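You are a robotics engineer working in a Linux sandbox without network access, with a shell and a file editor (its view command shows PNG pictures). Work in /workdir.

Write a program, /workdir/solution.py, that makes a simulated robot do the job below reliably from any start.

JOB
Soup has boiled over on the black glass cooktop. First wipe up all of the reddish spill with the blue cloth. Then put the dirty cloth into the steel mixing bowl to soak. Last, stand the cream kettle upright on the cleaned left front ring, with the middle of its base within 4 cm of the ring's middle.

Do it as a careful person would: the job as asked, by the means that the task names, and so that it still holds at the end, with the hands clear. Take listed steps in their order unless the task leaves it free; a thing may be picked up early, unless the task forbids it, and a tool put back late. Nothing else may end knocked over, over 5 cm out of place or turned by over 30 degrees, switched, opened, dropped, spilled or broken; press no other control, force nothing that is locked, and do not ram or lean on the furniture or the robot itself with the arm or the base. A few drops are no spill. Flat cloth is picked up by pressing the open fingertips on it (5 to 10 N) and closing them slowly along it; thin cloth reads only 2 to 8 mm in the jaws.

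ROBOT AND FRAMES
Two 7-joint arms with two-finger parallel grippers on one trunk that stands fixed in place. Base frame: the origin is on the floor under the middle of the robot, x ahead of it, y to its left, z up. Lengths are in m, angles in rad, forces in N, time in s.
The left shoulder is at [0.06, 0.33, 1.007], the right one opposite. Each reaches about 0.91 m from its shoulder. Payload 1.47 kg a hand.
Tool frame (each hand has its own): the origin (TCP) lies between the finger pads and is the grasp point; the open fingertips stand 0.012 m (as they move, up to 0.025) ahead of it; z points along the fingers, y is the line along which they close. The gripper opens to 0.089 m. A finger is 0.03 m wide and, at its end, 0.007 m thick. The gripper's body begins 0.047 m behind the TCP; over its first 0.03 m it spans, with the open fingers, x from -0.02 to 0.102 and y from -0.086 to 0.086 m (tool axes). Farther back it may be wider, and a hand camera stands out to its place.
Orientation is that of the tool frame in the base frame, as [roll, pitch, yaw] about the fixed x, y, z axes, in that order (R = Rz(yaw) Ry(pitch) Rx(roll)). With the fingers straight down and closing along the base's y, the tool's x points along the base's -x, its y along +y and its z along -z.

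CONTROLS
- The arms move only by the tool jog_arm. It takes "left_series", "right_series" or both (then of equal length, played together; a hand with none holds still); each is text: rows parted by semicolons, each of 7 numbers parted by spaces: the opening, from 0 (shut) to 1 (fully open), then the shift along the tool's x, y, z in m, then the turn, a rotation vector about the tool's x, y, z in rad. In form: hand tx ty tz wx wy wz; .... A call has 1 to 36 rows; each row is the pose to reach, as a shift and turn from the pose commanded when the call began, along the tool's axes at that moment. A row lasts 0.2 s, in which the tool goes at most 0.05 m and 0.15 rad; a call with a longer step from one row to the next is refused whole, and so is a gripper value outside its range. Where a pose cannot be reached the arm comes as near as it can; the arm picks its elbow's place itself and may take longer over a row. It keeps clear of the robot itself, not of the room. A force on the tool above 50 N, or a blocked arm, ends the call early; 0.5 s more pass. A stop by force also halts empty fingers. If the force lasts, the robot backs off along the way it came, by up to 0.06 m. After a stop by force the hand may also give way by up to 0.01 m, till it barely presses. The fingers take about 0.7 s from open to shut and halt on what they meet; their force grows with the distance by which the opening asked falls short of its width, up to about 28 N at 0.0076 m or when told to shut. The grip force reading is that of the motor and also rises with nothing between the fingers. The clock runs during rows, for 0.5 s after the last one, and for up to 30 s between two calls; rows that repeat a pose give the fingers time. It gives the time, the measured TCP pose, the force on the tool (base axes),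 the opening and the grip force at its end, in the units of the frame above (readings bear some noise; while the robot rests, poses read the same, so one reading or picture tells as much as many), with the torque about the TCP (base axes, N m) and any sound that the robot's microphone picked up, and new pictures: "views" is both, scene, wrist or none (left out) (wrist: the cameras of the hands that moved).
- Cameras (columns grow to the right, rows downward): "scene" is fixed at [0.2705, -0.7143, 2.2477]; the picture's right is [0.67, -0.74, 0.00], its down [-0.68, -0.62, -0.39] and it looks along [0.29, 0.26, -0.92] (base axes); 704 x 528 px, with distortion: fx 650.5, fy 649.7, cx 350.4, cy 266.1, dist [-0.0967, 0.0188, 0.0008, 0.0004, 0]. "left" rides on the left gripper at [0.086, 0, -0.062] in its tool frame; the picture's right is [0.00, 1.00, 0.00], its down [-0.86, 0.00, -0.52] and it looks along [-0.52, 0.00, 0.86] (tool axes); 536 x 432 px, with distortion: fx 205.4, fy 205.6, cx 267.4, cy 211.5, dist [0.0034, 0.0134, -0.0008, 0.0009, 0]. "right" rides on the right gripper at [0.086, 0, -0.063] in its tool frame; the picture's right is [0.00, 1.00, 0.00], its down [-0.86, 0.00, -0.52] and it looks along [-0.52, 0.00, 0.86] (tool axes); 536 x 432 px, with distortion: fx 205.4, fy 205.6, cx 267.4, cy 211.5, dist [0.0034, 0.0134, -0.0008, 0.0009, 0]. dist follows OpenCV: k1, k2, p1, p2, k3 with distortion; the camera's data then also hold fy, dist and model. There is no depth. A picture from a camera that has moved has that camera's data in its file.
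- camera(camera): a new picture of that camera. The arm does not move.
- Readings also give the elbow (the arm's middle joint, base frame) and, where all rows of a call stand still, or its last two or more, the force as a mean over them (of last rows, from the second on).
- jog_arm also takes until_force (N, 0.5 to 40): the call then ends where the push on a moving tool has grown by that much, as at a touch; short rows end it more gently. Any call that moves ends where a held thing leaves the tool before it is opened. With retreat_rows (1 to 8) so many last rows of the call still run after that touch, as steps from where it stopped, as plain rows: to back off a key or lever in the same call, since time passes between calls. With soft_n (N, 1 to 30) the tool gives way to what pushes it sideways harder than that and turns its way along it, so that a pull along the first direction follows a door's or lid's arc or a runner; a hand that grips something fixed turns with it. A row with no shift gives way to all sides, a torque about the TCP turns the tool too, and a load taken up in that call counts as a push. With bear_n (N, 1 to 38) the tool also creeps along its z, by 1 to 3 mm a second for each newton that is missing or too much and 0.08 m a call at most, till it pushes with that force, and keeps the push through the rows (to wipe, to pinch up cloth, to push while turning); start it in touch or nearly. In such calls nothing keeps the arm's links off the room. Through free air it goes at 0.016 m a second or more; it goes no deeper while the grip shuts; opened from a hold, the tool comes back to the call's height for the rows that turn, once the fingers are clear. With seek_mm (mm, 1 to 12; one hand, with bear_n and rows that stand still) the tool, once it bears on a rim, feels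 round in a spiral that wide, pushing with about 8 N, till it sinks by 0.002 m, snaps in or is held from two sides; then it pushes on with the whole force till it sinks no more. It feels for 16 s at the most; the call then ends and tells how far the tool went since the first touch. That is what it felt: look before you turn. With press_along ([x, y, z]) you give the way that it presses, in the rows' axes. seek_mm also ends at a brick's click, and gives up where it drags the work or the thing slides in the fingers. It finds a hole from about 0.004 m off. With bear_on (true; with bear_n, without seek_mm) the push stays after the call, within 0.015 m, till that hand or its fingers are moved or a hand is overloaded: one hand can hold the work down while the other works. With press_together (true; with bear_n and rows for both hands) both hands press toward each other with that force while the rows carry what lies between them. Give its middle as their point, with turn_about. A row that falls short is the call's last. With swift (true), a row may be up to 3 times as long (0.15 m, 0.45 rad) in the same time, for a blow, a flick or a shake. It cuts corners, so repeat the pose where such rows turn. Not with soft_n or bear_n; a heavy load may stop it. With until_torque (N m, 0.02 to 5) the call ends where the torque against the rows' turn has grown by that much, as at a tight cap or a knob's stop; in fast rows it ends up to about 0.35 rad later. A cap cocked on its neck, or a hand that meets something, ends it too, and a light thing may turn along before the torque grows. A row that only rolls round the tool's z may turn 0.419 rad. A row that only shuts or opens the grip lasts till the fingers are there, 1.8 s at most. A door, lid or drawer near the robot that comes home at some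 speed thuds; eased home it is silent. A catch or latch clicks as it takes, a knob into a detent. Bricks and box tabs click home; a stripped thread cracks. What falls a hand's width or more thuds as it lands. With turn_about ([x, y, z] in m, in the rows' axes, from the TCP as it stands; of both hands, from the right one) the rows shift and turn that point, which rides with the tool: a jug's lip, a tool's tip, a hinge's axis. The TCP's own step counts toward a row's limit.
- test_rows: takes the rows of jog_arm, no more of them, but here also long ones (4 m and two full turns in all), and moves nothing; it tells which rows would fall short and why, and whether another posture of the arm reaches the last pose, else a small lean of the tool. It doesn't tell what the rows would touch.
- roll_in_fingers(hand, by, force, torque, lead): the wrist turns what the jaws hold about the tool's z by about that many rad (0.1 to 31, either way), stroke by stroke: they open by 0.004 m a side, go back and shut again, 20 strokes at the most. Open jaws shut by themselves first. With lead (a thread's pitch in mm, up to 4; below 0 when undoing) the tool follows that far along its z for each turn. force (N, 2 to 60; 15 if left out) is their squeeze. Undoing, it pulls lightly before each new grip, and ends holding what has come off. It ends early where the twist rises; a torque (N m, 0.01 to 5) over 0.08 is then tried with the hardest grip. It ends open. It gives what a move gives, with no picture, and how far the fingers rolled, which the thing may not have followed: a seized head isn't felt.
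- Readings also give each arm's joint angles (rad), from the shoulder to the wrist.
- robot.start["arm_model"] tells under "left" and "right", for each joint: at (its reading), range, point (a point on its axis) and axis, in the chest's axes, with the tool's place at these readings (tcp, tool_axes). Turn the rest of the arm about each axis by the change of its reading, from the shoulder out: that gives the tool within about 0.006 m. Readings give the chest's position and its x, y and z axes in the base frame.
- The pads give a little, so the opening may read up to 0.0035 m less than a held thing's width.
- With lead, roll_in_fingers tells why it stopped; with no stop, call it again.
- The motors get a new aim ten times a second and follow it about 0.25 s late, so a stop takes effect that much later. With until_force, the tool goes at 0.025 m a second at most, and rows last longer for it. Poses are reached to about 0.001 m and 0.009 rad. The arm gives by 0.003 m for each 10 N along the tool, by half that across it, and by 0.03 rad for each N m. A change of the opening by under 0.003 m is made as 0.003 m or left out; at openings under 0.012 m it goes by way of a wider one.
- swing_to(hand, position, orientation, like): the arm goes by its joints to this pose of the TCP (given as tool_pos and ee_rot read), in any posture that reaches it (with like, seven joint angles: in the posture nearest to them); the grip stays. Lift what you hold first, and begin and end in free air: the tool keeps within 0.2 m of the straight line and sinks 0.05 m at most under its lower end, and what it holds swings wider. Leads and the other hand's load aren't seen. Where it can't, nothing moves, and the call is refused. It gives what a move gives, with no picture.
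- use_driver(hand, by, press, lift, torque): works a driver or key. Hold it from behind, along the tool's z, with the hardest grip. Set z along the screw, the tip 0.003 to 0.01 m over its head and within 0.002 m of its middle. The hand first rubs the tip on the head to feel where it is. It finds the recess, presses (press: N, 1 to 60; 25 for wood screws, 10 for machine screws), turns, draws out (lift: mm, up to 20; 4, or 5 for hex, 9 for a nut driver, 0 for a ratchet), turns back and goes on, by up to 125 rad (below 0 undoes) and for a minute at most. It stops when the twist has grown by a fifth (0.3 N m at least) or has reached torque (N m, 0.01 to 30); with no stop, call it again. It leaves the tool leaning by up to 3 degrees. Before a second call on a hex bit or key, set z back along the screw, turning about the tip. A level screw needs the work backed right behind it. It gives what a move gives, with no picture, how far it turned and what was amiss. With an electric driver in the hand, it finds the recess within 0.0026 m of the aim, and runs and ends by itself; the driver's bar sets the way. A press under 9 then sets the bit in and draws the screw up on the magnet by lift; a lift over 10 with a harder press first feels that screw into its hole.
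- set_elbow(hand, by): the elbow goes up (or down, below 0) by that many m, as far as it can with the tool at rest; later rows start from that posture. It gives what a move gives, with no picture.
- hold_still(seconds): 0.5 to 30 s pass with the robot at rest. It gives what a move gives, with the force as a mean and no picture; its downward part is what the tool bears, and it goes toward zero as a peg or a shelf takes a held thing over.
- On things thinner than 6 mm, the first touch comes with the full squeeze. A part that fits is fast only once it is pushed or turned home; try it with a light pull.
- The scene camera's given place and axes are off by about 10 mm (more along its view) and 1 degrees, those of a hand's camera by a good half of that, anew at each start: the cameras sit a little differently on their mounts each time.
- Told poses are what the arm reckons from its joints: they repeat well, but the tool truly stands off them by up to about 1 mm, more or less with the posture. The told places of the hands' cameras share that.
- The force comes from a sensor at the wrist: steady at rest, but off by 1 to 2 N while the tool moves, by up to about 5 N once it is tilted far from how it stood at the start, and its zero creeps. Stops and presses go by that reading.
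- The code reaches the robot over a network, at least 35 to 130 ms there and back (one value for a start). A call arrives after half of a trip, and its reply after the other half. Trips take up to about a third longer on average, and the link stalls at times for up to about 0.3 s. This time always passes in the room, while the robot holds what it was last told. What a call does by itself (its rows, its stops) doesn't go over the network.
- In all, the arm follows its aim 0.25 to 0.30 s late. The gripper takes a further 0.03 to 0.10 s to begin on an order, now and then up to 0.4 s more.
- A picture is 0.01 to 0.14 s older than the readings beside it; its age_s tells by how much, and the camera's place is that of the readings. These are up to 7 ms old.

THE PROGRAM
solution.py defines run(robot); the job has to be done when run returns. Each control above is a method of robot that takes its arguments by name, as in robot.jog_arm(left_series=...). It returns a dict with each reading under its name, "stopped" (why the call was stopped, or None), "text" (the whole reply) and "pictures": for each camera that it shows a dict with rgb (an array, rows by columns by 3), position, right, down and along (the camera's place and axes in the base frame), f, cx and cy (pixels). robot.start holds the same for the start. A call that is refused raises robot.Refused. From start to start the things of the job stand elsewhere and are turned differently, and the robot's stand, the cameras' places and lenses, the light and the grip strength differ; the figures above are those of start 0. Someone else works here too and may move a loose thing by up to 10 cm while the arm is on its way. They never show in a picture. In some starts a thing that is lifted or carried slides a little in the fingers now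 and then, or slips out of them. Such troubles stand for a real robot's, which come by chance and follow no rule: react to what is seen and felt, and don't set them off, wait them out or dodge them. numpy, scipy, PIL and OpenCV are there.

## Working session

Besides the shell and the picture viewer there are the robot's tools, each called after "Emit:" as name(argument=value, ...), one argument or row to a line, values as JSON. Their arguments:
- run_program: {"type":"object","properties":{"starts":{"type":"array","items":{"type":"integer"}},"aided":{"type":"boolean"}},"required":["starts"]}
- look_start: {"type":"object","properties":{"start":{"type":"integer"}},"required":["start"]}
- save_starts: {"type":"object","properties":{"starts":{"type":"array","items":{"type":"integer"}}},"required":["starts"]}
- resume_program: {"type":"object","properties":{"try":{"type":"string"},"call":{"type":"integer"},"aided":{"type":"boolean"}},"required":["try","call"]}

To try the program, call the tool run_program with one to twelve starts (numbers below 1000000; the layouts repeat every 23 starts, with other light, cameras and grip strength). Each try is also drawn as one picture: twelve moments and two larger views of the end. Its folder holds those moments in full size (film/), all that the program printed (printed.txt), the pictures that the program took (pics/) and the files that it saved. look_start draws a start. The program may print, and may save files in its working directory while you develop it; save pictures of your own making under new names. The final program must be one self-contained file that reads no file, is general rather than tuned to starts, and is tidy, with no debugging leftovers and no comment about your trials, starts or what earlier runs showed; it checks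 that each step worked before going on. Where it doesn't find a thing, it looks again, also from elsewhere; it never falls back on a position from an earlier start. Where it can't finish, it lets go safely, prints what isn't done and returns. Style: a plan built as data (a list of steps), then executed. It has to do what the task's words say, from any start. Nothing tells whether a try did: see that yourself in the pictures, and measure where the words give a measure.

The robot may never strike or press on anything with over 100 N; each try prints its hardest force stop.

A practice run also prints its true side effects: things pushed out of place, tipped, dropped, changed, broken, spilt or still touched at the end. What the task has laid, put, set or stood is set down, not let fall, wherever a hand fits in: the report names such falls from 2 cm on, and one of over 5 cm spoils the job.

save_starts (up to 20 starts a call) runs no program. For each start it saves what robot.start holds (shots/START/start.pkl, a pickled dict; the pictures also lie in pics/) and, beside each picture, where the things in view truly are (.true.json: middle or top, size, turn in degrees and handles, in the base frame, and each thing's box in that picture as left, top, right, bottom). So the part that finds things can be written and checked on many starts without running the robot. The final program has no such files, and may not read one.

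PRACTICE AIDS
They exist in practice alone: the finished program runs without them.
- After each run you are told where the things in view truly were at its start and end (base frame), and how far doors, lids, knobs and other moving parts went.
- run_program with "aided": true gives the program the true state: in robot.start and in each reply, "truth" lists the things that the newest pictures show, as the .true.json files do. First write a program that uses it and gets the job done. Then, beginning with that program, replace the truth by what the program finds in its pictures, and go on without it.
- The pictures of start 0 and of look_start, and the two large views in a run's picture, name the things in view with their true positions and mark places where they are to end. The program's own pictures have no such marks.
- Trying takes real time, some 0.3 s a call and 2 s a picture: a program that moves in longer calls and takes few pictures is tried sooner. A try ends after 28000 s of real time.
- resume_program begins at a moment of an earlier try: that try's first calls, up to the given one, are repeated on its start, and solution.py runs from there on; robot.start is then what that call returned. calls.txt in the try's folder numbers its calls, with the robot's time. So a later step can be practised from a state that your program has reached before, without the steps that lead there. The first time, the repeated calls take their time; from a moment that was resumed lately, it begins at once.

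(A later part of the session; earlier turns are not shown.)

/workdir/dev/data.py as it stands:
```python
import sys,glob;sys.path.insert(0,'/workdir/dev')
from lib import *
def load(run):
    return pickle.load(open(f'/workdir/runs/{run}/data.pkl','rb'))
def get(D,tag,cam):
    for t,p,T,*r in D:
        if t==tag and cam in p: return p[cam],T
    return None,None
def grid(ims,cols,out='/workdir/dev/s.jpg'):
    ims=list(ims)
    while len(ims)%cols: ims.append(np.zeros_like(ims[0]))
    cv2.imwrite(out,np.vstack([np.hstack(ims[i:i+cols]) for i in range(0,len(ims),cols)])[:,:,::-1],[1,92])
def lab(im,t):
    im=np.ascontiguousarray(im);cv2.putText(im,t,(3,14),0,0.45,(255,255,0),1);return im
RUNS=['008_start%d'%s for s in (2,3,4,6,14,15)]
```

```bash
cd /workdir && cat dev/p2.py
```

```text
# ---------------------------------------------------------------- moving

def facing(turn, tilt, spin=0.0):
    """Tool axes whose fingers lean by tilt from straight down toward the heading turn. Without
    spin the fingers close level and the camera is on the far side."""
    return Rotation.from_euler("ZYX", [turn, -tilt, np.pi]) * Rotation.from_euler("z", spin)


def astride(turn):
    """Tool axes with level fingers, one above the other, that point along the heading turn."""
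    return facing(turn, 1.535, np.pi / 2)


def reaching(position, turn=0.0, least_tilt=0.0):
    """Tool axes that lean no more than the right arm needs to reach the position."""
    for tilt in np.arange(least_tilt, 1.2, 0.02):
        wrist = position - HAND_LENGTH * facing(turn, tilt).apply(UP)
        if length(wrist - SHOULDER) < WRIST_REACH:
            break
    return facing(turn, tilt)


class Arm:
    """One arm, driven by poses in the base frame."""

    def __init__(self, robot, side):
        self.robot, self.side, self.opening = robot, side, 1.0
        self.read(robot.start)

    def read(self, reply):
        self.position = np.array(reply[f"{self.side}_tool_pos"])
        self.axes = Rotation.from_euler("xyz", reply[f"{self.side}_ee_rot"])
        self.force = np.array(reply[f"{self.side}_contact_force"])
        self.width = reply[f"{self.side}_gripper_width"]

    def play(self, poses, openings=None, **options):
        """Go through the poses (position, axes), a row each. Tells whether a touch stopped it."""
        openings = [self.opening] * len(poses) if openings is None else openings
        for first in range(0, len(poses), 36):
            back = self.axes.inv()
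            rows = [(opening, *back.apply(position - self.position), *(back * axes).as_rotvec())
                    for opening, (position, axes) in list(zip(openings, poses))[first:first + 36]]
            series = ";".join(" ".join(f"{value:.5f}" for value in row) for row in rows)
            reply = self.robot.jog_arm(**{f"{self.side}_series": series}, **options)
            self.read(reply)
            self.opening = rows[-1][0]
            if reply["stopped"] and "as much as was asked" in reply["stopped"]:
                return True
            if reply["stopped"]:
                raise Trouble(reply["stopped"])
        return False

    def line(self, position, axes, step, eased):
        """The poses on the straight way to a pose, at most step apart."""
        shift = np.asarray(position) - self.position
        turn = (self.axes.inv() * (self.axes if axes is None else axes)).as_rotvec()
        rows = max(length(shift) / step, length(turn) / 0.13) * (np.pi / 2 if eased else 1)
        shares = np.linspace(0, 1, int(rows) + 2)[1:]
        shares = (1 - np.cos(np.pi * shares)) / 2 if eased else shares
        return [(self.position + share * shift, self.axes * Rotation.from_rotvec(share * turn))
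                for share in (*shares, 1.0)]

    def move(self, position, axes=None, step=0.04):
        """Go straight to a pose through free air."""
        self.play(self.line(position, axes, step, eased=True))
        if length(self.position - position) > 0.015:
            raise Trouble("the arm does not reach its aim")

    def feel(self, position, force, step=0.005):
        """Go slowly toward a position. Tells whether a touch ended the way."""
        return self.play(self.line(position, None, step, eased=False), until_force=force)

    def grip(self, opening, rows, **options):
        openings = np.linspace(self.opening, opening, rows + 1)[1:]
        self.play([(self.position, self.axes)] * rows, openings, **options)

    def swing(self, position, axes, **options):
        self.read(self.robot.swing_to(hand=self.side, position=list(position),
                                      orientation=list(axes.as_euler("xyz")), **options))

    def weigh(self):
        """The upward force on the tool at rest."""
        self.read(self.robot.hold_still(seconds=0.5))
        return self.force[2]

    def downward(self):
        return list(self.axes.inv().apply(-UP))


def strokes(low, high):
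    """Places 2 cm apart on a path that sweeps a box to and fro, in lanes from left to right."""
    along = np.linspace(high[0], low[0], int((high[0] - low[0]) / 0.022) + 2)
    lanes = np.linspace(high[1], low[1], int((high[1] - low[1]) / 0.028) + 2)
    return np.array([(x, y) for k, y in enumerate(lanes) for x in along[::(-1) ** k]])


def kept_off(places, middle, distance):
    """The places, each pushed out to that distance from the middle if it is nearer."""
    return middle + unit(places - middle) * np.maximum(length(places - middle), distance)[..., None]


def detour(start, goal, obstacle, clearance, farthest):
    """The turning point of the shortest way that keeps its clearance from the obstacle."""
    turns = square((start + goal) / 2, 0.25, 0.01).reshape(-1, 2)
    turns = turns[turns[:, 0] <= farthest]
    shares = np.linspace(0, 1, 25)[:, None, None]
    ways = np.concatenate([end + shares * (turns - end) for end in (start, goal)])
    shortfall = np.maximum(clearance - length(ways - obstacle), 0).mean(0)
    return turns[np.argmin(length(turns - start) + length(turns - goal) + 200 * shortfall)]


# ---------------------------------------------------------------- the job

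class Job:
    """What the robot knows of the cooktop, and the things it can do there."""

    def __init__(self, robot):
        self.robot = robot
        self.hand, self.watcher = Arm(robot, "right"), Arm(robot, "left")
        self.mounts, self.top = {}, USUAL_RANGE_HEIGHT
        self.ring = self.smears = self.bowl = self.kettle = None
        self.held = None
        self.wiped = False
        self.hang = 0.0
        self.empty_force = 0.0

    # Looking round

    def look(self, camera):
        return View(camera, self.robot.camera(camera=camera)["pictures"][camera], self.mounts)

    def spot(self, ahead, left, height):
        """A point counted from the ring's middle."""
        return at(self.ring + (ahead, left), self.top + height)

    def rise(self, height):
        """Lift the hand straight up until it is at least that high over the glass."""
        above = at(self.hand.position, self.top + height)
        if self.hand.position[2] < above[2] - 0.01:
            self.hand.move(above, reaching(above), step=0.025)

    def search(self, name, finder, cameras=("right", "scene")):
        """What the finder makes of the first picture that shows the thing: from where the
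        cameras are, then from other places over the cooktop."""
        for lookout in (None, (-0.04, -0.08), (-0.06, -0.3), (-0.04, 0.05)):
            if lookout is not None:
                self.rise(0.25)
                self.hand.move(self.spot(*lookout, 0.31), facing(0.0, 0.6))
            for camera in cameras:
                found = finder(self.look(camera))
                if found is not None:
                    return found
        raise Trouble(f"the {name} is nowhere to be seen")

    def bowl_in(self, view):
        near, reach = (self.ring + (0.05, -0.25), 0.35) if self.bowl is None else (self.bowl, 0.13)
        return find_bowl(view, near, reach, self.top, 0.4 if view.camera == "scene" else 0.22)

    def follow_bowl(self):
        """Note where the bowl stands now, if the scene camera sees it."""
        bowl = self.bowl_in(self.look("scene"))
        self.bowl = self.bowl if bowl is None else bowl

    def kettle_in(self, view):
        near = spot_kettle(view, self.ring + (0.1, -0.17), 0.35, self.top)
        return None if near is None else Kettle(near)

    def first_views(self):
        yield View("scene", self.robot.start["pictures"]["scene"], self.mounts)
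        self.watcher.swing((0.35, 0.4, 1.25), facing(0.0, 0.0))
        yield self.look("scene")
        for left in (-0.25, 0.0):
            self.hand.swing((0.42, left, 1.25), facing(0.0, 0.6))
            yield self.look("right")

    def survey(self):
        """Find the spill and the ring it lies on, and true up the cameras on that ring."""
        for view in self.first_views():
            spill = find_spill(view, (0.6, 0.0), 0.7, self.top)
            ring = None if spill is None else find_ring(view, spill.mean(0), 0.07, self.top)
            if ring is not None:
                break
        else:
            raise Trouble("no spill on a ring is to be seen")
        self.ring, line = ring
        spill -= self.ring
        sightings = [(view.camera, view.picture, line)]

        def sight(camera):
            view = self.look(camera)
            ring = find_ring(view, self.ring, 0.06, self.top)
            if ring is not None:
                sightings.append((camera, view.picture, ring[1]))
            return ring

        self.watcher.swing(self.spot(0.0, 0.26, 0.25), facing(-np.pi / 2, 0.2, np.pi))
        self.hand.swing(self.spot(-0.06, -0.08, 0.3), facing(0.0, 0.6), like=ELBOW_UP)
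        sight("left")
        sight("right")
        for spin in (np.pi / 2, -np.pi / 2):
            self.hand.move(self.spot(0.0, 0.0, 0.18), facing(0.0, 0.0, spin * 0.98))
            sight("right")
        if sum(camera == "right" for camera, _, _ in sightings) < 2:
            raise Trouble("the hand's camera does not see the ring")
        self.mounts, self.ring, self.top = calibrate(sightings, self.ring, self.top)
        self.smears = self.ring + spill
        self.hand.move(self.spot(0.02, 0.0, 0.2), facing(0.0, 0.6))
        self.bowl = self.search("bowl", self.bowl_in, ("scene", "right"))
        self.kettle = self.search("kettle", self.kettle_in, ("scene", "right"))

    # The cloth

    def pinch_place_in(self, view):
        """The place nearest to the cloth's middle where the hand has room to pinch it."""
        cloth = find_cloth(view, self.ring + (0.1, -0.15), 0.5, self.top + 0.01)
        if cloth is None:
            return None
        crowding = sum(np.maximum(0.2 - length(cloth - thing), 0)
                       for thing in (self.bowl, self.kettle.middle))
        return cloth[np.argmin(length(cloth - cloth.mean(0)) + 3 * crowding)]

    def take_cloth(self):
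        if self.held == "cloth":
            return
        hand = self.hand
        hand.grip(1.0, 2)
        self.follow_bowl()
        place = self.search("cloth", self.pinch_place_in)
        for height in (0.17, 0.11, 0.11, 0.11, 0.11):
            aim = place
            axes = reaching(at(aim, self.top + height), least_tilt=0.2)
            hand.move(at(aim, self.top + height), axes)
            place = self.search("cloth", self.pinch_place_in)
            if height < 0.15 and length(place - hand.position[:2]) < 0.02:
                break
        else:
            raise Trouble("the cloth does not stay in place")
        hand.move(at(place, self.top + 0.08), reaching(at(place, self.top + 0.04), least_tilt=0.2))
        if not hand.feel(at(place, self.top + 0.005), force=4):
            raise Trouble("the fingers did not meet the cloth")
        hand.grip(1.0, 4, bear_n=8, press_along=hand.downward())
        hand.grip(0.0, 14, bear_n=8, press_along=hand.downward())
        self.held = "cloth"
        hand.move(hand.position + (-0.02, 0.0, 0.05), step=0.02)
        self.rise(0.2)
        self.show_cloth()

    def show_cloth(self):
        """Hold the cloth clear of the glass before the left camera, and see how far it hangs."""
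        for _ in range(3):
            self.expect_cloth()
            height = self.carrying_height()
            self.rise(height)
            place = self.spot(0.06, 0.0, height)
            self.hand.move(place, reaching(place), step=0.03)
            cloth = find_hanging_cloth(self.look("left"), self.hand.position)
            if cloth is None:
                self.held = None
                raise Trouble("no cloth hangs from the fingers")
            self.hang = self.hand.position[2] - cloth[:, 2].min()
            if self.hang < height - 0.02:
                break
        return cloth - self.hand.position

    def carrying_height(self):
        return float(np.clip(self.hang + 0.04, 0.23, 0.38))

    def expect_cloth(self):
        if self.hand.width < 0.0015:
            self.held = None
            raise Trouble("the cloth is not in the fingers")

    def holds_cloth(self):
        return self.held == "cloth" and self.hand.width > 0.0015

    def wipe_once(self):
        """Press the cloth on the glass and sweep it over all that is still smeared."""
        hand = self.hand
        self.follow_bowl()
        low = np.minimum(self.smears.min(0) - (0.015, 0.02), self.ring - 0.055)
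        high = np.maximum(self.smears.max(0) + (0.015, 0.03), self.ring + 0.055)
        path = strokes(*np.clip([low, high], self.ring - 0.085, self.ring + 0.095))
        path = kept_off(path, self.bowl, BOWL_RADIUS + 0.09)
        axes = reaching(at(path.max(0), self.top + 0.08))
        above = at(path[0], self.top + self.hang + 0.03)
        hand.move(above, reaching(above), step=0.03)
        hand.move(at(path[0], self.top + 0.08), axes, step=0.025)
        self.expect_cloth()
        if not hand.feel(at(path[0], self.top + 0.01), force=5):
            raise Trouble("the cloth did not meet the glass")
        for part in np.array_split(path, -(-len(path) // 36)):
            poses = [(at(place, hand.position[2]), axes) for place in part]
            hand.play(poses, bear_n=10, press_along=hand.downward())
            self.expect_cloth()
        self.rise(self.carrying_height())

    def inspect(self):
        """What is left of the spill, seen from two places since the cloth hides a part from each."""
        smears = []
        for ahead, left, turn in ((-0.05, -0.06, 0.0), (0.115, -0.115, np.pi / 4)):
            place = self.spot(ahead, left, self.carrying_height())
            self.hand.move(place, reaching(place, turn, least_tilt=0.5), step=0.03)
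            self.expect_cloth()
            smears.append(find_smears(self.look("right"), self.ring, self.top))
        return np.concatenate(smears)

    def wipe(self):
        """Wipe until the glass looks clean twice running; a speck that outlasts many passes
        is a mark of the glass."""
        clean_looks = 0
        for passes in range(1, 11):
            if self.wiped:
                return
            self.wipe_once()
            smears = self.inspect()
            if len(smears) * SMEAR_CELL ** 2 > (0.0 if passes < 6 else 1e-4):
                self.smears, clean_looks = smears, 0
            else:
                clean_looks += 1
            self.wiped = clean_looks == 2

    def is_wiped(self):
        return self.wiped

    def soak_cloth(self):
        """Lower the hanging cloth into the middle of the bowl until it rests, and let it go."""
        hand = self.hand
        cloth = self.show_cloth()
        offset = np.array([np.clip((cloth[:, 0].min() + cloth[:, 0].max()) / 2, -0.015, 0.015), 0.0])
        clear = BOWL_HEIGHT + self.hang + 0.03
        self.follow_bowl()
        over_ring = self.spot(0.0, 0.0, clear)
        hand.move(over_ring, reaching(over_ring), step=0.03)
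        for _ in range(5):
            for height in (clear, min(clear, BOWL_HEIGHT + 0.09)):
                above = at(self.bowl - offset, self.top + height)
                hand.move(above, reaching(above), step=0.03)
                self.expect_cloth()
                self.bowl = self.search("bowl", self.bowl_in)
                if length(self.bowl - offset - hand.position[:2]) > 0.02:
                    self.rise(clear)
                    break
            else:
                break
        else:
            raise Trouble("the bowl does not stay in place")
        hand.move(at(self.bowl - offset, self.top + BOWL_HEIGHT + 0.01), step=0.02)
        hand.feel(at(hand.position, self.top + BOWL_HEIGHT - 0.03), force=3)
        hand.grip(0.7, 6)
        self.held = None
        self.rise(0.2)
        hand.grip(1.0, 2)

    def cloth_soaks(self):
        self.hand.move(at(self.bowl - (0.02, 0.0), self.top + 0.3), facing(0.0, 0.6))
        view = self.look("right")
        bowl = self.bowl_in(view)
        self.bowl = self.bowl if bowl is None else bowl
        cloth = find_cloth(view, self.bowl, 0.35, self.top + BOWL_HEIGHT)
        return cloth is not None and np.mean(length(cloth - self.bowl) < BOWL_RADIUS + 0.01) > 0.95

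    # The kettle

    def before_handle(self, distance):
        """The point level with the kettle's handle and that far before it."""
        return at(self.kettle.middle - distance * heading(self.approach()), self.top + HANDLE_HEIGHT)

    def approach(self):
        return float(np.clip(self.kettle.turn, -0.5, 0.5))

    def sight_kettle(self):
        """Face the kettle from a distance, and measure where it stands and how it is turned."""
        for _ in range(4):
            aim = self.kettle
            self.hand.move(self.before_handle(0.19) - 0.03 * UP, facing(self.approach(), 1.2))
            self.kettle = fit_kettle(self.look("right"), aim.middle, 0.12, 0.0, 1.0, self.top)
            if self.kettle.body < 0.3:
                self.kettle = self.search("kettle", self.kettle_in, ("scene", "right"))
            elif self.kettle.handle < 0.6:
                self.kettle = Kettle(self.kettle.middle)
            elif length(self.kettle.middle - aim.middle) < 0.04:
                return
        raise Trouble("the kettle is not seen well enough")

    def take_kettle(self):
        """Slide one finger over the handle and one under it, grip, and lift just clear."""
        hand = self.hand
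        self.sight_kettle()
        hand.grip(0.8, 1)
        for distance in (0.13, 0.06):
            hand.move(self.before_handle(distance), astride(self.approach()), step=0.03)
            seen = fit_kettle(self.look("right"), self.kettle.middle, 0.11, self.kettle.turn, 0.0, self.top)
            _, _, deeper = shift = hand.axes.inv().apply(at(seen.middle - self.kettle.middle, 0.0))
            if seen.handle < 0.6 or length(shift[:2]) > 0.012 or abs(deeper) > 0.03:
                raise Trouble("the kettle has moved")
        self.held = "kettle"
        if hand.feel(self.before_handle(-0.01), force=4):
            raise Trouble("the fingers met something before the handle")
        self.empty_force = hand.weigh()
        hand.grip(0.0, 8)
        if not 0.015 < hand.width < 0.04:
            raise Trouble("the fingers are not round the handle")
        hand.move(hand.position + 0.018 * UP, step=0.005)

    def holds_kettle(self):
        return self.hand.width > 0.012 and self.empty_force - self.hand.weigh() > 2.5

    def stand_kettle(self):
        """Carry the kettle low round the bowl to the ring, and set it down there."""
        hand = self.hand
        self.follow_bowl()
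        room = BOWL_RADIUS + KETTLE_RADIUS
        goal = kept_off(self.ring, self.bowl, room)
        goal = self.ring + unit(goal - self.ring) * min(length(goal - self.ring), 0.025)
        back = max(self.kettle.middle[0], self.ring[0] + 0.2)
        height = hand.position[2]
        for place in (detour(self.kettle.middle, goal, self.bowl, room + 0.035, back), goal):
            hand.move(at(place + (0.01, 0.0), height), astride(0.0), step=0.025)
            if not self.holds_kettle():
                raise Trouble("the kettle has slipped")
        self.release_kettle()

    def release_kettle(self):
        """Lower the kettle until the glass bears it, open and draw the fingers out."""
        hand = self.hand
        ahead = at(unit(hand.axes.apply(UP)[:2]), 0.0)
        self.kettle = Kettle((hand.position - 0.01 * ahead)[:2])
        if 0.012 < hand.width < 0.04:
            hand.feel(at(hand.position, self.top + HANDLE_HEIGHT - 0.015), force=8, step=0.003)
            hand.grip(0.8, 8)
        out = hand.position - 0.08 * ahead
        if hand.feel(hand.position - 0.04 * ahead, force=3):
            out[2] = self.top + HANDLE_HEIGHT
            hand.feel(at(hand.position, out[2]), force=8)
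        self.held = None
        hand.move(out, step=0.02)

    def kettle_stands(self):
        self.sight_kettle()
        return length(self.kettle.middle - self.ring) < 0.03

    # When a step fails

    def recover(self):
        """Bring the hand to a state from which a step can begin again."""
        if self.held == "kettle":
            self.release_kettle()
        elif self.ring is not None:
            if self.held == "cloth" and not self.holds_cloth():
                self.held = None
            self.rise(0.2)

    def let_go(self):
        """Lay down the cloth if it is still held, and lift the hand clear."""
        if self.held == "cloth":
            above = self.spot(0.15, 0.0, 0.21)
            self.hand.move(above, reaching(above))
            self.hand.feel(at(above, self.top + 0.02), force=4)
            self.hand.grip(1.0, 6)
            self.rise(0.2)


Step = namedtuple("Step", "goal act check back")

# After a failure the plan goes back by the step's last number of steps.
PLAN = [
    Step("find the spill, its ring, the bowl and the kettle", Job.survey, lambda job: job.kettle is not None, 0),
    Step("pick up the cloth", Job.take_cloth, Job.holds_cloth, 0),
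    Step("wipe up the spill", Job.wipe, Job.is_wiped, 1),
    Step("put the cloth into the bowl", Job.soak_cloth, Job.cloth_soaks, 2),
    Step("pick up the kettle", Job.take_kettle, Job.holds_kettle, 0),
    Step("stand the kettle on the ring", Job.stand_kettle, Job.kettle_stands, 1),
]
MOST_SETBACKS = 12


def run(robot):
    job, index, setbacks = Job(robot), 0, 0
    while index < len(PLAN) and setbacks <= MOST_SETBACKS:
        step = PLAN[index]
        try:
            step.act(job)
            if not step.check(job):
                raise Trouble("it did not come out right")
            index += 1
        except (Trouble, robot.Refused) as trouble:
            print(f"Could not {step.goal}: {trouble}")
            index, setbacks = index - step.back, setbacks + 1
            with suppress(Trouble, robot.Refused):
                job.recover()
    if index < len(PLAN):
        with suppress(Trouble, robot.Refused):
            job.let_go()
        print("Not done: " + "; ".join(step.goal for step in PLAN[index:]) + ".")
    else:
        print("The job is done.")
```

```bash
cd /workdir && cat dev/shim.py dev/inject.py dev/build.sh dev/pk.py dev/clean.py; ls runs | tail -30; ls dev
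```

```text
# ---- development logging
import pickle as _pk, traceback as _tb, sys as _sys, time as _time
np.set_printoptions(precision=3, suppress=True, linewidth=200)
_LOG = []; _T = {}; _PICS = []; _J = []
def _log(*a): _LOG.append(' '.join(str(x) for x in a))
def _who():
    f = _sys._getframe(2); names = []
    while f:
        if f.f_code.co_name not in ('run', '_run', 'call', 'play', '<module>', 'look', '<listcomp>'): names.append(f.f_code.co_name)
        if f.f_code.co_name == 'run': break
        f = f.f_back
    return '>'.join(names[::-1])
class _R:
    def __init__(s, robot): s._r = robot; s.start = robot.start; s.Refused = robot.Refused; s.n = 0; s.truth(robot.start)
    def truth(s, r):
        t = r.get('truth')
        if not t: return
        for x in (t['things'] if isinstance(t, dict) else t):
            n = x['name']; c = np.array(x['handles'][0] if 'handles' in x else x.get('centre', x.get('top')))
            if n.split()[-1] in ('cloth', 'bowl', 'kettle') and n in _T and length(c - _T[n]) > 0.004 and not (_J and _J[0].held and _J[0].held in n):
                _log('   TRUTH', n, _T[n], '->', c, x.get('yaw'), x.get('tilt'))
            _T[n] = c
    def __getattr__(s, name):
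        fn = getattr(s._r, name)
        def call(**kw):
            who = _who(); r = fn(**kw); s.n += 1
            if name == 'camera':
                _PICS.append((who, kw['camera'], r['pictures'][kw['camera']], dict(_T))); _log(s.n, 'pic', len(_PICS) - 1, kw['camera'], who)
            else:
                _log(s.n, 't%.1f' % r['time_s'], who, np.array(r['right_tool_pos']), 'f', np.array(r['right_contact_force']), 'w', r['right_gripper_width'], 'el', np.array(r['right_elbow']), (r['stopped'] or '')[:150])
            s.truth(r)
            return r
        return call
def _spy(name, fmt):
    f = globals()[name]
    def g(*a, **k):
        t = _time.process_time(); r = f(*a, **k); (name == 'best_circle' and len(a) > 5 and a[5].__name__ == 'line') or _log('     ', name, None if r is None else fmt(r)); return r
    globals()[name] = g
_spy('best_circle', lambda r: (r[0], round(r[1], 2))); _spy('fit_kettle', lambda r: (r.middle, np.array(r[1:])))
_spy('calibrate', lambda r: (r[1], round(r[2], 4), r[0]['right'])); _spy('find_smears', lambda r: (len(r) * 0.04, r.min(0), r.max(0)) if len(r) else 0)
_spy('find_cloth', lambda r: (r.mean(0), round(len(r) * 0.09))); _spy('find_hanging_cloth', lambda r: (r.min(0), r.max(0)))
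_init = Job.__init__
def _i(self, robot): _init(self, robot); _J.append(self)
Job.__init__ = _i
_run = run
def run(robot):
    r = _R(robot); import builtins
    globals()['print'] = lambda *a: (_log('PRINT', *a), builtins.print(str(a[0])[:160]))
    try: _run(r)
    except Exception: _log(_tb.format_exc()); builtins.print(_tb.format_exc()[-600:])
    _log('END', {k: v for k, v in _T.items() if k.split()[-1] in ('cloth', 'bowl', 'kettle', 'ring')})
    open('log.txt', 'w').write('\n'.join(_LOG) + '\n')
    j = _J[0]; _pk.dump((_PICS, j.mounts, j.ring, j.top), open('pics.pkl', 'wb'))


# ---- fault injection for practice
import os as _os, re as _re
def _fault():
    for i in range(1000):
        try: _os.mkdir('/tmp/faultslot_%s_%d' % (BATCH, i)); return FAULTS[i % len(FAULTS)]
        except FileExistsError: pass
_F = {}
def _drop(job):
    h = job.hand; h.grip(0.6, 4); h.grip(0.6, 3); h.grip(0.0, 6); print('DROPPED at ' + str(h.position))
def _once(name):
    if _F['f'] == name and not _F.get('done'):
        _F['done'] = True; return True
def _wrap(name, before=None, after=None):
    f = getattr(Job, name)
    def g(self, *a, **k):
        if before: before(self)
        r = f(self, *a, **k)
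        if after: r = after(self, r)
        return r
    g.__name__ = name; setattr(Job, name, g)
def _a_inspect(job, r):
    if _once('aside'): _drop(job)
    return r
def _b_wipe(job):
    if _once('spill'): _drop(job)
def _a_show(job, r):
    if job.wiped:
        for name, d in (('rim', 0.11), ('rim_in', 0.08), ('rim_out', 0.14), ('inbowl', 0.0)):
            if _once(name):
                p = job.spot(0, 0, 0.32); job.hand.move(p, reaching(p)); p = at(job.bowl + d * unit(job.ring - job.bowl), job.top + 0.32); job.hand.move(p, reaching(p)); _drop(job)
    return r
def _a_pinch(job, r):
    if r is not None and not job.hang:
        if _F['f'] == 'offy': r = r + (0, 0.085)
        if _F['f'] == 'offx': r = r + (-0.06, -0.03)
    return r
def _b_sight(job):
    for name, d in (('kx', (0.09, 0.03)), ('ky', (0.0, -0.1)), ('kz', (-0.07, 0.07))):
        if _once(name): job.kettle = Kettle(job.kettle.middle + d)
def _a_holds(job, r):
    h = job.hand
    if job.held == 'kettle' and h.position[1] > job.kettle.middle[1] + 0.05 and _once('kdrop'):
        z = h.position[2]; h.feel(at(h.position, z - 0.03), force=8); h.grip(0.8, 6); h.move(h.position - (0.04, 0, 0)); h.grip(0, 6); h.move(at(h.position, z)); return False
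    return r
_wrap('inspect', after=_a_inspect); _wrap('wipe_once', before=_b_wipe); _wrap('show_cloth', after=_a_show)
_wrap('pinch_place_in', after=_a_pinch); _wrap('sight_kettle', before=_b_sight); _wrap('holds_kettle', after=_a_holds)
_run2 = run
def run(robot):
    import builtins
    try: k = int(_re.search(r'start(\d+)', _os.getcwd()).group(1)); _F['f'] = FAULTS[k % len(FAULTS)]
    except Exception: _F['f'] = FAULTS[int(np.asarray(robot.start['pictures']['scene']['rgb'], np.int64).sum()) % len(FAULTS)]
    builtins.print('FAULT', _F['f'], _os.getcwd()); _run2(robot)
cd /workdir
if [ "$1" = final ]; then cat dev/p1.py dev/p2.py > solution.py; else cat dev/p1.py dev/p2.py dev/shim.py $2 > solution.py; fi
python -c "exec(open('solution.py').read())" && echo built
import sys,glob;sys.path.insert(0,'dev')
from data import *
ims=[]
for a in sys.argv[2:]:
    d,idx=a.split(':');P=pickle.load(open(glob.glob(f'runs/{d}*')[-1]+'/pics.pkl','rb'))[0]
    for i in idx.split(','):
        w,c,p,T=P[int(i)];ims.append(lab(cv2.resize(p['rgb'],(400,322)),f'{d[-3:]} {i} {w[-28:]}'))
grid(ims,int(sys.argv[1]))
import sys,glob;sys.path.insert(0,'dev')
from data import *
exec(open('dev/p1.py').read())
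ims=[];rows=[[],[],[]]
for d in sys.argv[1:]:
    P,mounts,ring,top=pickle.load(open(d+'/pics.pkl','rb'))
    def last(who,cam): return [p for w,c,p,T in P if who in w and c==cam][-1]
    for r,(who,cam) in zip(rows,(('inspect','right'),('inspect','left'),('cloth_soaks','right'))):
        v=View(cam,last(who,cam),mounts);g=square(ring,0.19,0.0017)[::-1,::-1]
        r.append(lab(np.clip(np.nan_to_num(v.colours(at(g,top)))*3.5,0,255).astype(np.uint8),d.split('start')[-1]+' '+cam))
grid(sum(rows,[]),len(rows[0]))
010_start102
010_start103
011_start104
011_start105
011_start106
011_start107
011_start108
011_start109
011_start110
011_start111
011_start112
011_start113
011_start114
011_start115
012_start111
013_start106
014_start106
014_start110
014_start116
014_start117
014_start118
014_start119
014_start120
014_start121
015_start126
015_start127
015_start128
015_start129
015_start130
015_start131
build.sh
clean.py
data.py
e1.py
e2.py
e3.py
e4.py
e5.py
e6.py
hood.py
inj.py
inject.py
kin.py
last_dev.py
lib.py
m0.jpg
m1.jpg
m2.jpg
m3.jpg
mont.py
p1.py
p2.py
pk.py
s.jpg
sheet.py
shim.py
t1.py
t10.py
t2.py
t3.py
t4.py
t5.py
t6.py
t7.py
t8.py
t9.py
top.py
```

```bash
cd /workdir && cut -c1-210 runs/015_start127/log.txt | sed -n 1,140p
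```

```text
1 t5.7 survey>swing [ 0.215 -0.238  1.32 ] f [0.2 0.1 0. ] w 0.0888 el [ 0.009 -0.432  1.282] 
2 t9.6 survey>swing [ 0.464 -0.253  1.215] f [0.2 0.2 0.1] w 0.0888 el [-0.057 -0.374  1.277] 
3 pic 0 left survey>sight
4 pic 1 right survey>sight
5 t14.9 survey>move [ 0.524 -0.172  1.095] f [0.1 0.1 0. ] w 0.0888 el [ 0.125 -0.311  1.297] 
6 pic 2 right survey>sight
7 t23.0 survey>move [ 0.524 -0.173  1.095] f [ 0.2 -0.2  0.1] w 0.0888 el [ 0.121 -0.312  1.298] 
8 t24.2 survey>move [ 0.524 -0.173  1.095] f [0.3 0.  0.2] w 0.0888 el [ 0.123 -0.312  1.297] 
9 pic 3 right survey>sight
      calibrate (array([ 0.537, -0.162]), 0.9168, array([ 0.007,  0.003, -0.005, -0.002,  0.01 ,  0.003]))
10 t29.4 survey>move [ 0.557 -0.162  1.117] f [ 0.7 -0.1 -0.1] w 0.0888 el [ 0.029 -0.305  1.302] 
11 pic 4 scene survey>search
      best_circle (array([ 0.477, -0.48 ]), 0.79)
12 pic 5 scene survey>search
      best_circle (array([ 0.761, -0.484]), 0.63)
13 t30.9 take_cloth>grip [ 0.557 -0.162  1.117] f [ 0.6 -0.1 -0.3] w 0.0888 el [ 0.029 -0.305  1.302] 
14 pic 6 scene take_cloth>follow_bowl
      best_circle (array([ 0.479, -0.478]), 0.79)
15 pic 7 right take_cloth>search
      find_cloth (array([ 0.752, -0.173]), 528)
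16 t33.7 take_cloth>move [ 0.75  -0.174  1.087] f [0.6 0.2 0. ] w 0.0888 el [ 0.26  -0.309  1.227] 
17 pic 8 right take_cloth>search
      find_cloth (array([ 0.756, -0.175]), 496)
18 t35.3 take_cloth>move [ 0.757 -0.174  1.027] f [ 0.3 -0.1 -0.1] w 0.0888 el [ 0.278 -0.307  1.208] 
19 pic 9 right take_cloth>search
      find_cloth (array([ 0.758, -0.176]), 477)
20 t36.7 take_cloth>move [ 0.759 -0.177  0.997] f [ 0.4  0.1 -0.1] w 0.0888 el [ 0.297 -0.303  1.186] 
21 t40.5 take_cloth>feel [ 0.76  -0.177  0.937] f [ 0.  -0.2  2.3] w 0.0888 el [ 0.297 -0.309  1.185] stopped in row 16 (right hand): the force on the tool changed by as much as was asked; the commanded pose no
22 t42.0 take_cloth>grip [ 0.76  -0.177  0.936] f [-0.4 -0.3  6.4] w 0.0891 el [ 0.297 -0.309  1.186] 
23 t46.4 take_cloth>grip [ 0.76  -0.177  0.948] f [ 0.5 -0.3  8. ] w 0.0096 el [ 0.297 -0.307  1.186] 
   TRUTH blue microfiber cloth [ 0.752 -0.169  0.921] -> [ 0.756 -0.171  0.925] None None
24 t48.3 take_cloth>move [ 0.74  -0.177  0.991] f [ 0.5 -0.2 -0.4] w 0.0096 el [ 0.279 -0.309  1.208] 
25 t50.8 take_cloth>rise>move [ 0.74  -0.178  1.117] f [ 0.2 -0.2 -0.5] w 0.0096 el [ 0.247 -0.308  1.237] 
26 t52.1 take_cloth>g>show_cloth>rise>move [ 0.739 -0.177  1.146] f [ 0.6  0.  -0.1] w 0.0096 el [ 0.238 -0.307  1.244] 
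27 t54.6 take_cloth>g>show_cloth>move [ 0.597 -0.162  1.147] f [ 0.2  0.  -0.3] w 0.0096 el [ 0.222 -0.301  1.255] 
28 pic 10 left take_cloth>g>show_cloth
      find_hanging_cloth (array([ 0.477, -0.162,  0.944]), array([ 0.651, -0.162,  1.121]))
29 t56.8 wipe>g>_b_wipe>_drop>grip [ 0.596 -0.161  1.147] f [0.  0.1 0.2] w 0.0528 el [ 0.221 -0.301  1.256] 
30 t58.0 wipe>g>_b_wipe>_drop>grip [ 0.596 -0.161  1.147] f [-0.1  0.2  0.1] w 0.0528 el [ 0.221 -0.301  1.256] 
31 t61.1 wipe>g>_b_wipe>_drop>grip [ 0.596 -0.161  1.147] f [0.  0.1 0.3] w 0.0 el [ 0.221 -0.301  1.256] 
PRINT DROPPED at [ 0.596 -0.161  1.147]
32 pic 11 scene wipe>g>wipe_once>follow_bowl
      best_circle (array([ 0.477, -0.48 ]), 0.73)
33 t62.9 wipe>g>wipe_once>move [ 0.598 -0.085  1.149] f [0.3 0.  0.1] w 0.0 el [ 0.226 -0.274  1.248] 
34 t65.8 wipe>g>wipe_once>move [ 0.598 -0.085  0.997] f [ 0.1 -0.3 -0.3] w 0.0 el [ 0.223 -0.293  1.254] 
PRINT Could not wipe up the spill: the cloth is not in the fingers
35 t68.5 recover>rise>move [ 0.598 -0.085  1.117] f [ 0.  -0.2  0. ] w 0.0 el [ 0.237 -0.275  1.24 ] 
36 t70.2 take_cloth>grip [ 0.598 -0.085  1.117] f [ 0.1 -0.2  0. ] w 0.0888 el [ 0.237 -0.275  1.24 ] 
37 pic 12 scene take_cloth>follow_bowl
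      best_circle (array([ 0.479, -0.48 ]), 0.69)
38 pic 13 right take_cloth>search
      find_cloth (array([ 0.565, -0.164]), 236)
39 t72.1 take_cloth>move [ 0.564 -0.166  1.086] f [ 0.4 -0.2  0. ] w 0.0888 el [ 0.117 -0.313  1.299] 
40 pic 14 right take_cloth>search
      find_cloth (array([ 0.57, -0.16]), 232)
41 t73.8 take_cloth>move [ 0.571 -0.158  1.027] f [ 0.1 -0.3 -0.1] w 0.0888 el [ 0.126 -0.312  1.297] 
42 pic 15 right take_cloth>search
      find_cloth (array([ 0.566, -0.161]), 245)
43 t75.2 take_cloth>move [ 0.568 -0.163  0.997] f [0.3 0.1 0.1] w 0.0888 el [ 0.129 -0.312  1.296] 
44 t78.6 take_cloth>feel [ 0.569 -0.161  0.944] f [ 0.  -0.2  2.4] w 0.0888 el [ 0.145 -0.312  1.292] stopped in row 14 (right hand): the force on the tool changed by as much as was asked; the commanded pose no
45 t80.1 take_cloth>grip [ 0.569 -0.161  0.942] f [ 0.2 -1.   5.9] w 0.0891 el [ 0.145 -0.312  1.292] 
46 t85.2 take_cloth>grip [ 0.569 -0.161  0.953] f [ 0.4 -1.1  7.4] w 0.0281 el [ 0.141 -0.312  1.293] 
   TRUTH blue microfiber cloth [ 0.58  -0.164  0.933] -> [ 0.581 -0.162  0.939] None None
47 t87.1 take_cloth>move [ 0.548 -0.161  0.997] f [ 0.3 -0.3 -0.5] w 0.0277 el [ 0.11  -0.312  1.3  ] 
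48 t89.6 take_cloth>rise>move [ 0.548 -0.162  1.117] f [ 0.1 -0.2 -0.5] w 0.0277 el [ 0.156 -0.311  1.288] 
49 t91.0 take_cloth>g>show_cloth>rise>move [ 0.548 -0.162  1.16 ] f [-0.1 -0.2 -0.8] w 0.0277 el [ 0.173 -0.308  1.281] 
50 t92.5 take_cloth>g>show_cloth>move [ 0.597 -0.162  1.16 ] f [ 0.1 -0.1 -0.3] w 0.0277 el [ 0.234 -0.294  1.246] 
51 pic 16 left take_cloth>g>show_cloth
      find_hanging_cloth (array([ 0.516, -0.162,  1.098]), array([ 0.651, -0.162,  1.122]))
52 pic 17 scene wipe>g>wipe_once>follow_bowl
      best_circle (array([ 0.477, -0.48 ]), 0.72)
53 t95.5 wipe>g>wipe_once>move [ 0.599 -0.084  1.009] f [ 0.3 -0.3 -0.3] w 0.0277 el [ 0.221 -0.288  1.254] 
54 t96.6 wipe>g>wipe_once>move [ 0.597 -0.086  0.997] f [ 0.  -0.2 -0.5] w 0.0277 el [ 0.221 -0.289  1.254] 
55 t99.5 wipe>g>wipe_once>feel [ 0.598 -0.085  0.956] f [ 0.  -0.3  1.9] w 0.0277 el [ 0.225 -0.289  1.251] stopped in row 12 (right hand): the force on the tool changed by as much as was asked; the commanded p
56 t105.2 wipe>g>wipe_once [ 0.54  -0.158  0.953] f [-2.3 -0.7 10.1] w 0.0277 el [ 0.152 -0.31   1.289] 
57 t110.7 wipe>g>wipe_once [ 0.484 -0.232  0.953] f [ 2.1 -0.3  8.5] w 0.0277 el [ 0.079 -0.317  1.304] 
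58 t114.2 wipe>g>wipe_once>rise>move [ 0.484 -0.232  1.14 ] f [-0.1 -0.3 -0.6] w 0.0277 el [ 0.08  -0.318  1.304] 
59 t116.5 wipe>g>inspect>move [ 0.487 -0.222  1.147] f [ 0.1 -0.3 -0.7] w 0.0277 el [-0.037 -0.315  1.288] 
60 pic 18 right wipe>g>inspect
PRINT Could not wipe up the spill: the ring is hidden
61 pic 19 scene wipe>g>wipe_once>follow_bowl
      best_circle (array([ 0.477, -0.48 ]), 0.79)
62 t120.0 wipe>g>wipe_once>move [ 0.598 -0.085  1.007] f [ 0.2 -0.4 -0.6] w 0.0277 el [ 0.223 -0.291  1.253] 
63 t121.1 wipe>g>wipe_once>move [ 0.597 -0.086  0.997] f [ 0.3 -0.3 -0.3] w 0.0277 el [ 0.224 -0.291  1.253] 
64 t124.1 wipe>g>wipe_once>feel [ 0.598 -0.085  0.956] f [ 0.  -0.3  2.6] w 0.0277 el [ 0.228 -0.292  1.25 ] stopped in row 12 (right hand): the force on the tool changed by as much as was asked; the commanded 
65 t129.8 wipe>g>wipe_once [ 0.539 -0.158  0.952] f [-2.3 -0.9 10.2] w 0.0277 el [ 0.154 -0.311  1.289] 
66 t135.3 wipe>g>wipe_once [ 0.484 -0.232  0.952] f [ 2.8 -0.1 10. ] w 0.0277 el [ 0.08  -0.316  1.304] 
67 t138.8 wipe>g>wipe_once>rise>move [ 0.484 -0.232  1.14 ] f [ 0.4 -0.1 -0.5] w 0.0277 el [ 0.081 -0.317  1.304] 
68 t141.1 wipe>g>inspect>move [ 0.486 -0.222  1.147] f [ 0.5  0.  -0.6] w 0.0277 el [-0.039 -0.31   1.287] 
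69 pic 20 right wipe>g>inspect
PRINT Could not wipe up the spill: the ring is hidden
70 pic 21 scene wipe>g>wipe_once>follow_bowl
      best_circle (array([ 0.477, -0.48 ]), 0.79)
71 t144.7 wipe>g>wipe_once>move [ 0.598 -0.085  1.008] f [ 0.1 -0.1 -0.4] w 0.0277 el [ 0.224 -0.294  1.253] 
72 t145.8 wipe>g>wipe_once>move [ 0.597 -0.086  0.998] f [ 0.3 -0.3 -0.4] w 0.0277 el [ 0.226 -0.294  1.251] 
73 t148.8 wipe>g>wipe_once>feel [ 0.599 -0.085  0.955] f [ 0.6 -0.1  2.2] w 0.0277 el [ 0.23  -0.294  1.248] stopped in row 12 (right hand): the force on the tool changed by as much as was asked; the commanded 
74 t154.4 wipe>g>wipe_once [ 0.538 -0.158  0.952] f [-2.5 -0.6 11.1] w 0.0277 el [ 0.153 -0.313  1.289] 
75 t159.9 wipe>g>wipe_once [ 0.484 -0.232  0.952] f [2.3 0.3 8.9] w 0.0277 el [ 0.079 -0.315  1.304] 
76 t163.4 wipe>g>wipe_once>rise>move [ 0.484 -0.232  1.14 ] f [ 0.1 -0.2 -0.5] w 0.0277 el [ 0.077 -0.316  1.304] 
77 t165.7 wipe>g>inspect>move [ 0.486 -0.222  1.147] f [ 0.3 -0.1 -0.7] w 0.0277 el [-0.038 -0.307  1.287] 
78 pic 22 right wipe>g>inspect
PRINT Could not wipe up the spill: the ring is hidden
79 pic 23 scene wipe>g>wipe_once>follow_bowl
      best_circle (array([ 0.477, -0.48 ]), 0.8)
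80 t169.3 wipe>g>wipe_once>move [ 0.598 -0.086  1.009] f [ 0.1  0.1 -0.5] w 0.0277 el [ 0.224 -0.296  1.253] 
81 t170.4 wipe>g>wipe_once>move [ 0.597 -0.085  0.997] f [-0.1 -0.1 -0.2] w 0.0277 el [ 0.226 -0.296  1.251] 
82 t173.3 wipe>g>wipe_once>feel [ 0.599 -0.084  0.955] f [0.1 0.2 2.3] w 0.0277 el [ 0.232 -0.296  1.248] stopped in row 12 (right hand): the force on the tool changed by as much as was asked; the commanded pos
83 t179.0 wipe>g>wipe_once [ 0.539 -0.159  0.952] f [-2.2 -0.8 10.6] w 0.0277 el [ 0.154 -0.314  1.289] 
84 t184.5 wipe>g>wipe_once [ 0.484 -0.232  0.952] f [2.1 0.1 8.4] w 0.0277 el [ 0.079 -0.314  1.304] 
85 t188.0 wipe>g>wipe_once>rise>move [ 0.484 -0.232  1.14 ] f [ 0.2 -0.2 -0.3] w 0.0277 el [ 0.08  -0.316  1.304] 
86 t190.3 wipe>g>inspect>move [ 0.486 -0.222  1.147] f [ 0.6 -0.3 -0.6] w 0.0277 el [-0.04  -0.304  1.286] 
87 pic 24 right wipe>g>inspect
PRINT Could not wipe up the spill: the ring is hidden
88 pic 25 scene wipe>g>wipe_once>follow_bowl
      best_circle (array([ 0.477, -0.48 ]), 0.79)
89 t193.8 wipe>g>wipe_once>move [ 0.598 -0.085  1.008] f [ 0.  -0.4 -0.5] w 0.0277 el [ 0.227 -0.297  1.251] 
90 t194.9 wipe>g>wipe_once>move [ 0.597 -0.086  0.997] f [-0.1 -0.1 -0.3] w 0.0277 el [ 0.226 -0.298  1.252] 
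91 t197.9 wipe>g>wipe_once>feel [ 0.598 -0.085  0.955] f [-0.1 -0.3  2.2] w 0.0277 el [ 0.231 -0.299  1.249] stopped in row 12 (right hand): the force on the tool changed by as much as was asked; the commanded 
92 t203.6 wipe>g>wipe_once [ 0.539 -0.158  0.952] f [-2.8 -0.5 11.3] w 0.0277 el [ 0.155 -0.315  1.289] 
93 t209.1 wipe>g>wipe_once [ 0.484 -0.231  0.952] f [2.4 0.  8.6] w 0.0277 el [ 0.08  -0.314  1.304] 
94 t212.6 wipe>g>wipe_once>rise>move [ 0.483 -0.231  1.14 ] f [ 0.2 -0.2 -0.4] w 0.0277 el [ 0.078 -0.315  1.304] 
95 t214.9 wipe>g>inspect>move [ 0.486 -0.222  1.147] f [ 0.2 -0.3 -0.8] w 0.0277 el [-0.039 -0.302  1.286] 
96 pic 26 right wipe>g>inspect
PRINT Could not wipe up the spill: the ring is hidden
97 pic 27 scene wipe>g>wipe_once>follow_bowl
      best_circle (array([ 0.477, -0.48 ]), 0.8)
98 t218.5 wipe>g>wipe_once>move [ 0.598 -0.085  1.008] f [-0.2 -0.1 -0.5] w 0.0277 el [ 0.227 -0.298  1.251] 
99 t219.6 wipe>g>wipe_once>move [ 0.598 -0.086  0.998] f [ 0.2 -0.1 -0.3] w 0.0277 el [ 0.229 -0.299  1.25 ] 
100 t222.6 wipe>g>wipe_once>feel [ 0.598 -0.085  0.955] f [0.1 0.1 2.6] w 0.0277 el [ 0.232 -0.3    1.248] stopped in row 12 (right hand): the force on the tool changed by as much as was asked; the commanded po
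101 t228.2 wipe>g>wipe_once [ 0.54  -0.159  0.952] f [-2.4 -0.3 10.9] w 0.0277 el [ 0.155 -0.316  1.289] 
102 t233.7 wipe>g>wipe_once [ 0.484 -0.232  0.952] f [ 1.8 -0.2  8.8] w 0.0277 el [ 0.079 -0.313  1.304] 
103 t237.2 wipe>g>wipe_once>rise>move [ 0.484 -0.232  1.141] f [ 0.1 -0.3 -0.5] w 0.0277 el [ 0.078 -0.314  1.304] 
104 t239.5 wipe>g>inspect>move [ 0.486 -0.221  1.146] f [ 0.4 -0.4 -0.4] w 0.0277 el [-0.039 -0.299  1.286] 
105 pic 28 right wipe>g>inspect
PRINT Could not wipe up the spill: the ring is hidden
106 pic 29 scene wipe>g>wipe_once>follow_bowl
      best_circle (array([ 0.477, -0.48 ]), 0.79)
107 t243.0 wipe>g>wipe_once>move [ 0.599 -0.085  1.01 ] f [ 0.1 -0.3 -0.3] w 0.0277 el [ 0.227 -0.3    1.252] 
108 t244.1 wipe>g>wipe_once>move [ 0.598 -0.085  0.996] f [-0.1  0.1 -0.6] w 0.0277 el [ 0.231 -0.3    1.249] 
109 t247.0 wipe>g>wipe_once>feel [ 0.597 -0.085  0.955] f [ 0.2 -0.2  2.3] w 0.0277 el [ 0.236 -0.305  1.246] stopped in row 11 (right hand): the force on the tool changed by as much as was asked; the commanded
```

```bash
cd /workdir && python dev/pk.py 4 015_start127:11,12,13,14,15,16,17,18 && cat dev/data.py
```

```text
import sys,glob;sys.path.insert(0,'/workdir/dev')
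from lib import *
def load(run):
    return pickle.load(open(f'/workdir/runs/{run}/data.pkl','rb'))
def get(D,tag,cam):
    for t,p,T,*r in D:
        if t==tag and cam in p: return p[cam],T
    return None,None
def grid(ims,cols,out='/workdir/dev/s.jpg'):
    ims=list(ims)
    while len(ims)%cols: ims.append(np.zeros_like(ims[0]))
    cv2.imwrite(out,np.vstack([np.hstack(ims[i:i+cols]) for i in range(0,len(ims),cols)])[:,:,::-1],[1,92])
def lab(im,t):
    im=np.ascontiguousarray(im);cv2.putText(im,t,(3,14),0,0.45,(255,255,0),1);return im
RUNS=['008_start%d'%s for s in (2,3,4,6,14,15)]
```

```bash
cd /workdir && python dev/pk.py 3 015_start127:10,13,15,16,18,20 015_start128:26,27,28,29,30,31 && grep -n -E "PRINT|hanging|pic " runs/015_start128/log.txt | cut -c1-160 | sed -n 20,70p
```

```text
75:59 pic 18 right wipe>g>inspect
78:61 pic 19 right wipe>g>inspect
81:63 pic 20 left soak_cloth>g>show_cloth
82:      find_hanging_cloth (array([ 0.494, -0.112,  0.958]), array([ 0.667, -0.112,  1.126]))
88:PRINT DROPPED at [ 0.514 -0.356  1.235]
89:69 pic 21 scene soak_cloth>follow_bowl
93:PRINT Could not put the cloth into the bowl: the cloth is not in the fingers
95:73 pic 22 scene take_cloth>follow_bowl
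97:74 pic 23 right take_cloth>search
100:76 pic 24 right take_cloth>search
103:78 pic 25 right take_cloth>search
114:87 pic 26 left take_cloth>g>show_cloth
115:      find_hanging_cloth (array([ 0.509, -0.112,  0.913]), array([ 0.662, -0.112,  1.126]))
118:90 pic 27 left take_cloth>g>show_cloth
119:      find_hanging_cloth (array([ 0.534, -0.112,  0.919]), array([ 0.696, -0.112,  1.126]))
122:93 pic 28 left take_cloth>g>show_cloth
123:      find_hanging_cloth (array([ 0.521, -0.112,  0.901]), array([ 0.68 , -0.112,  1.126]))
126:96 pic 29 left soak_cloth>g>show_cloth
127:      find_hanging_cloth (array([ 0.537, -0.112,  0.913]), array([ 0.684, -0.112,  1.126]))
130:99 pic 30 left soak_cloth>g>show_cloth
131:      find_hanging_cloth (array([ 0.551, -0.112,  0.909]), array([ 0.695, -0.112,  1.125]))
133:101 pic 31 left soak_cloth>g>show_cloth
134:      find_hanging_cloth (array([ 0.551, -0.112,  0.91 ]), array([ 0.695, -0.112,  1.126]))
135:102 pic 32 scene soak_cloth>follow_bowl
139:105 pic 33 right soak_cloth>search
142:107 pic 34 right soak_cloth>search
150:114 pic 35 right cloth_soaks
154:116 pic 36 right take_kettle>g>sight_kettle
158:119 pic 37 right take_kettle
161:121 pic 38 right take_kettle
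168:127 pic 39 scene stand_kettle>follow_bowl
179:137 pic 40 right kettle_stands>g>sight_kettle
181:PRINT The job is done.
```

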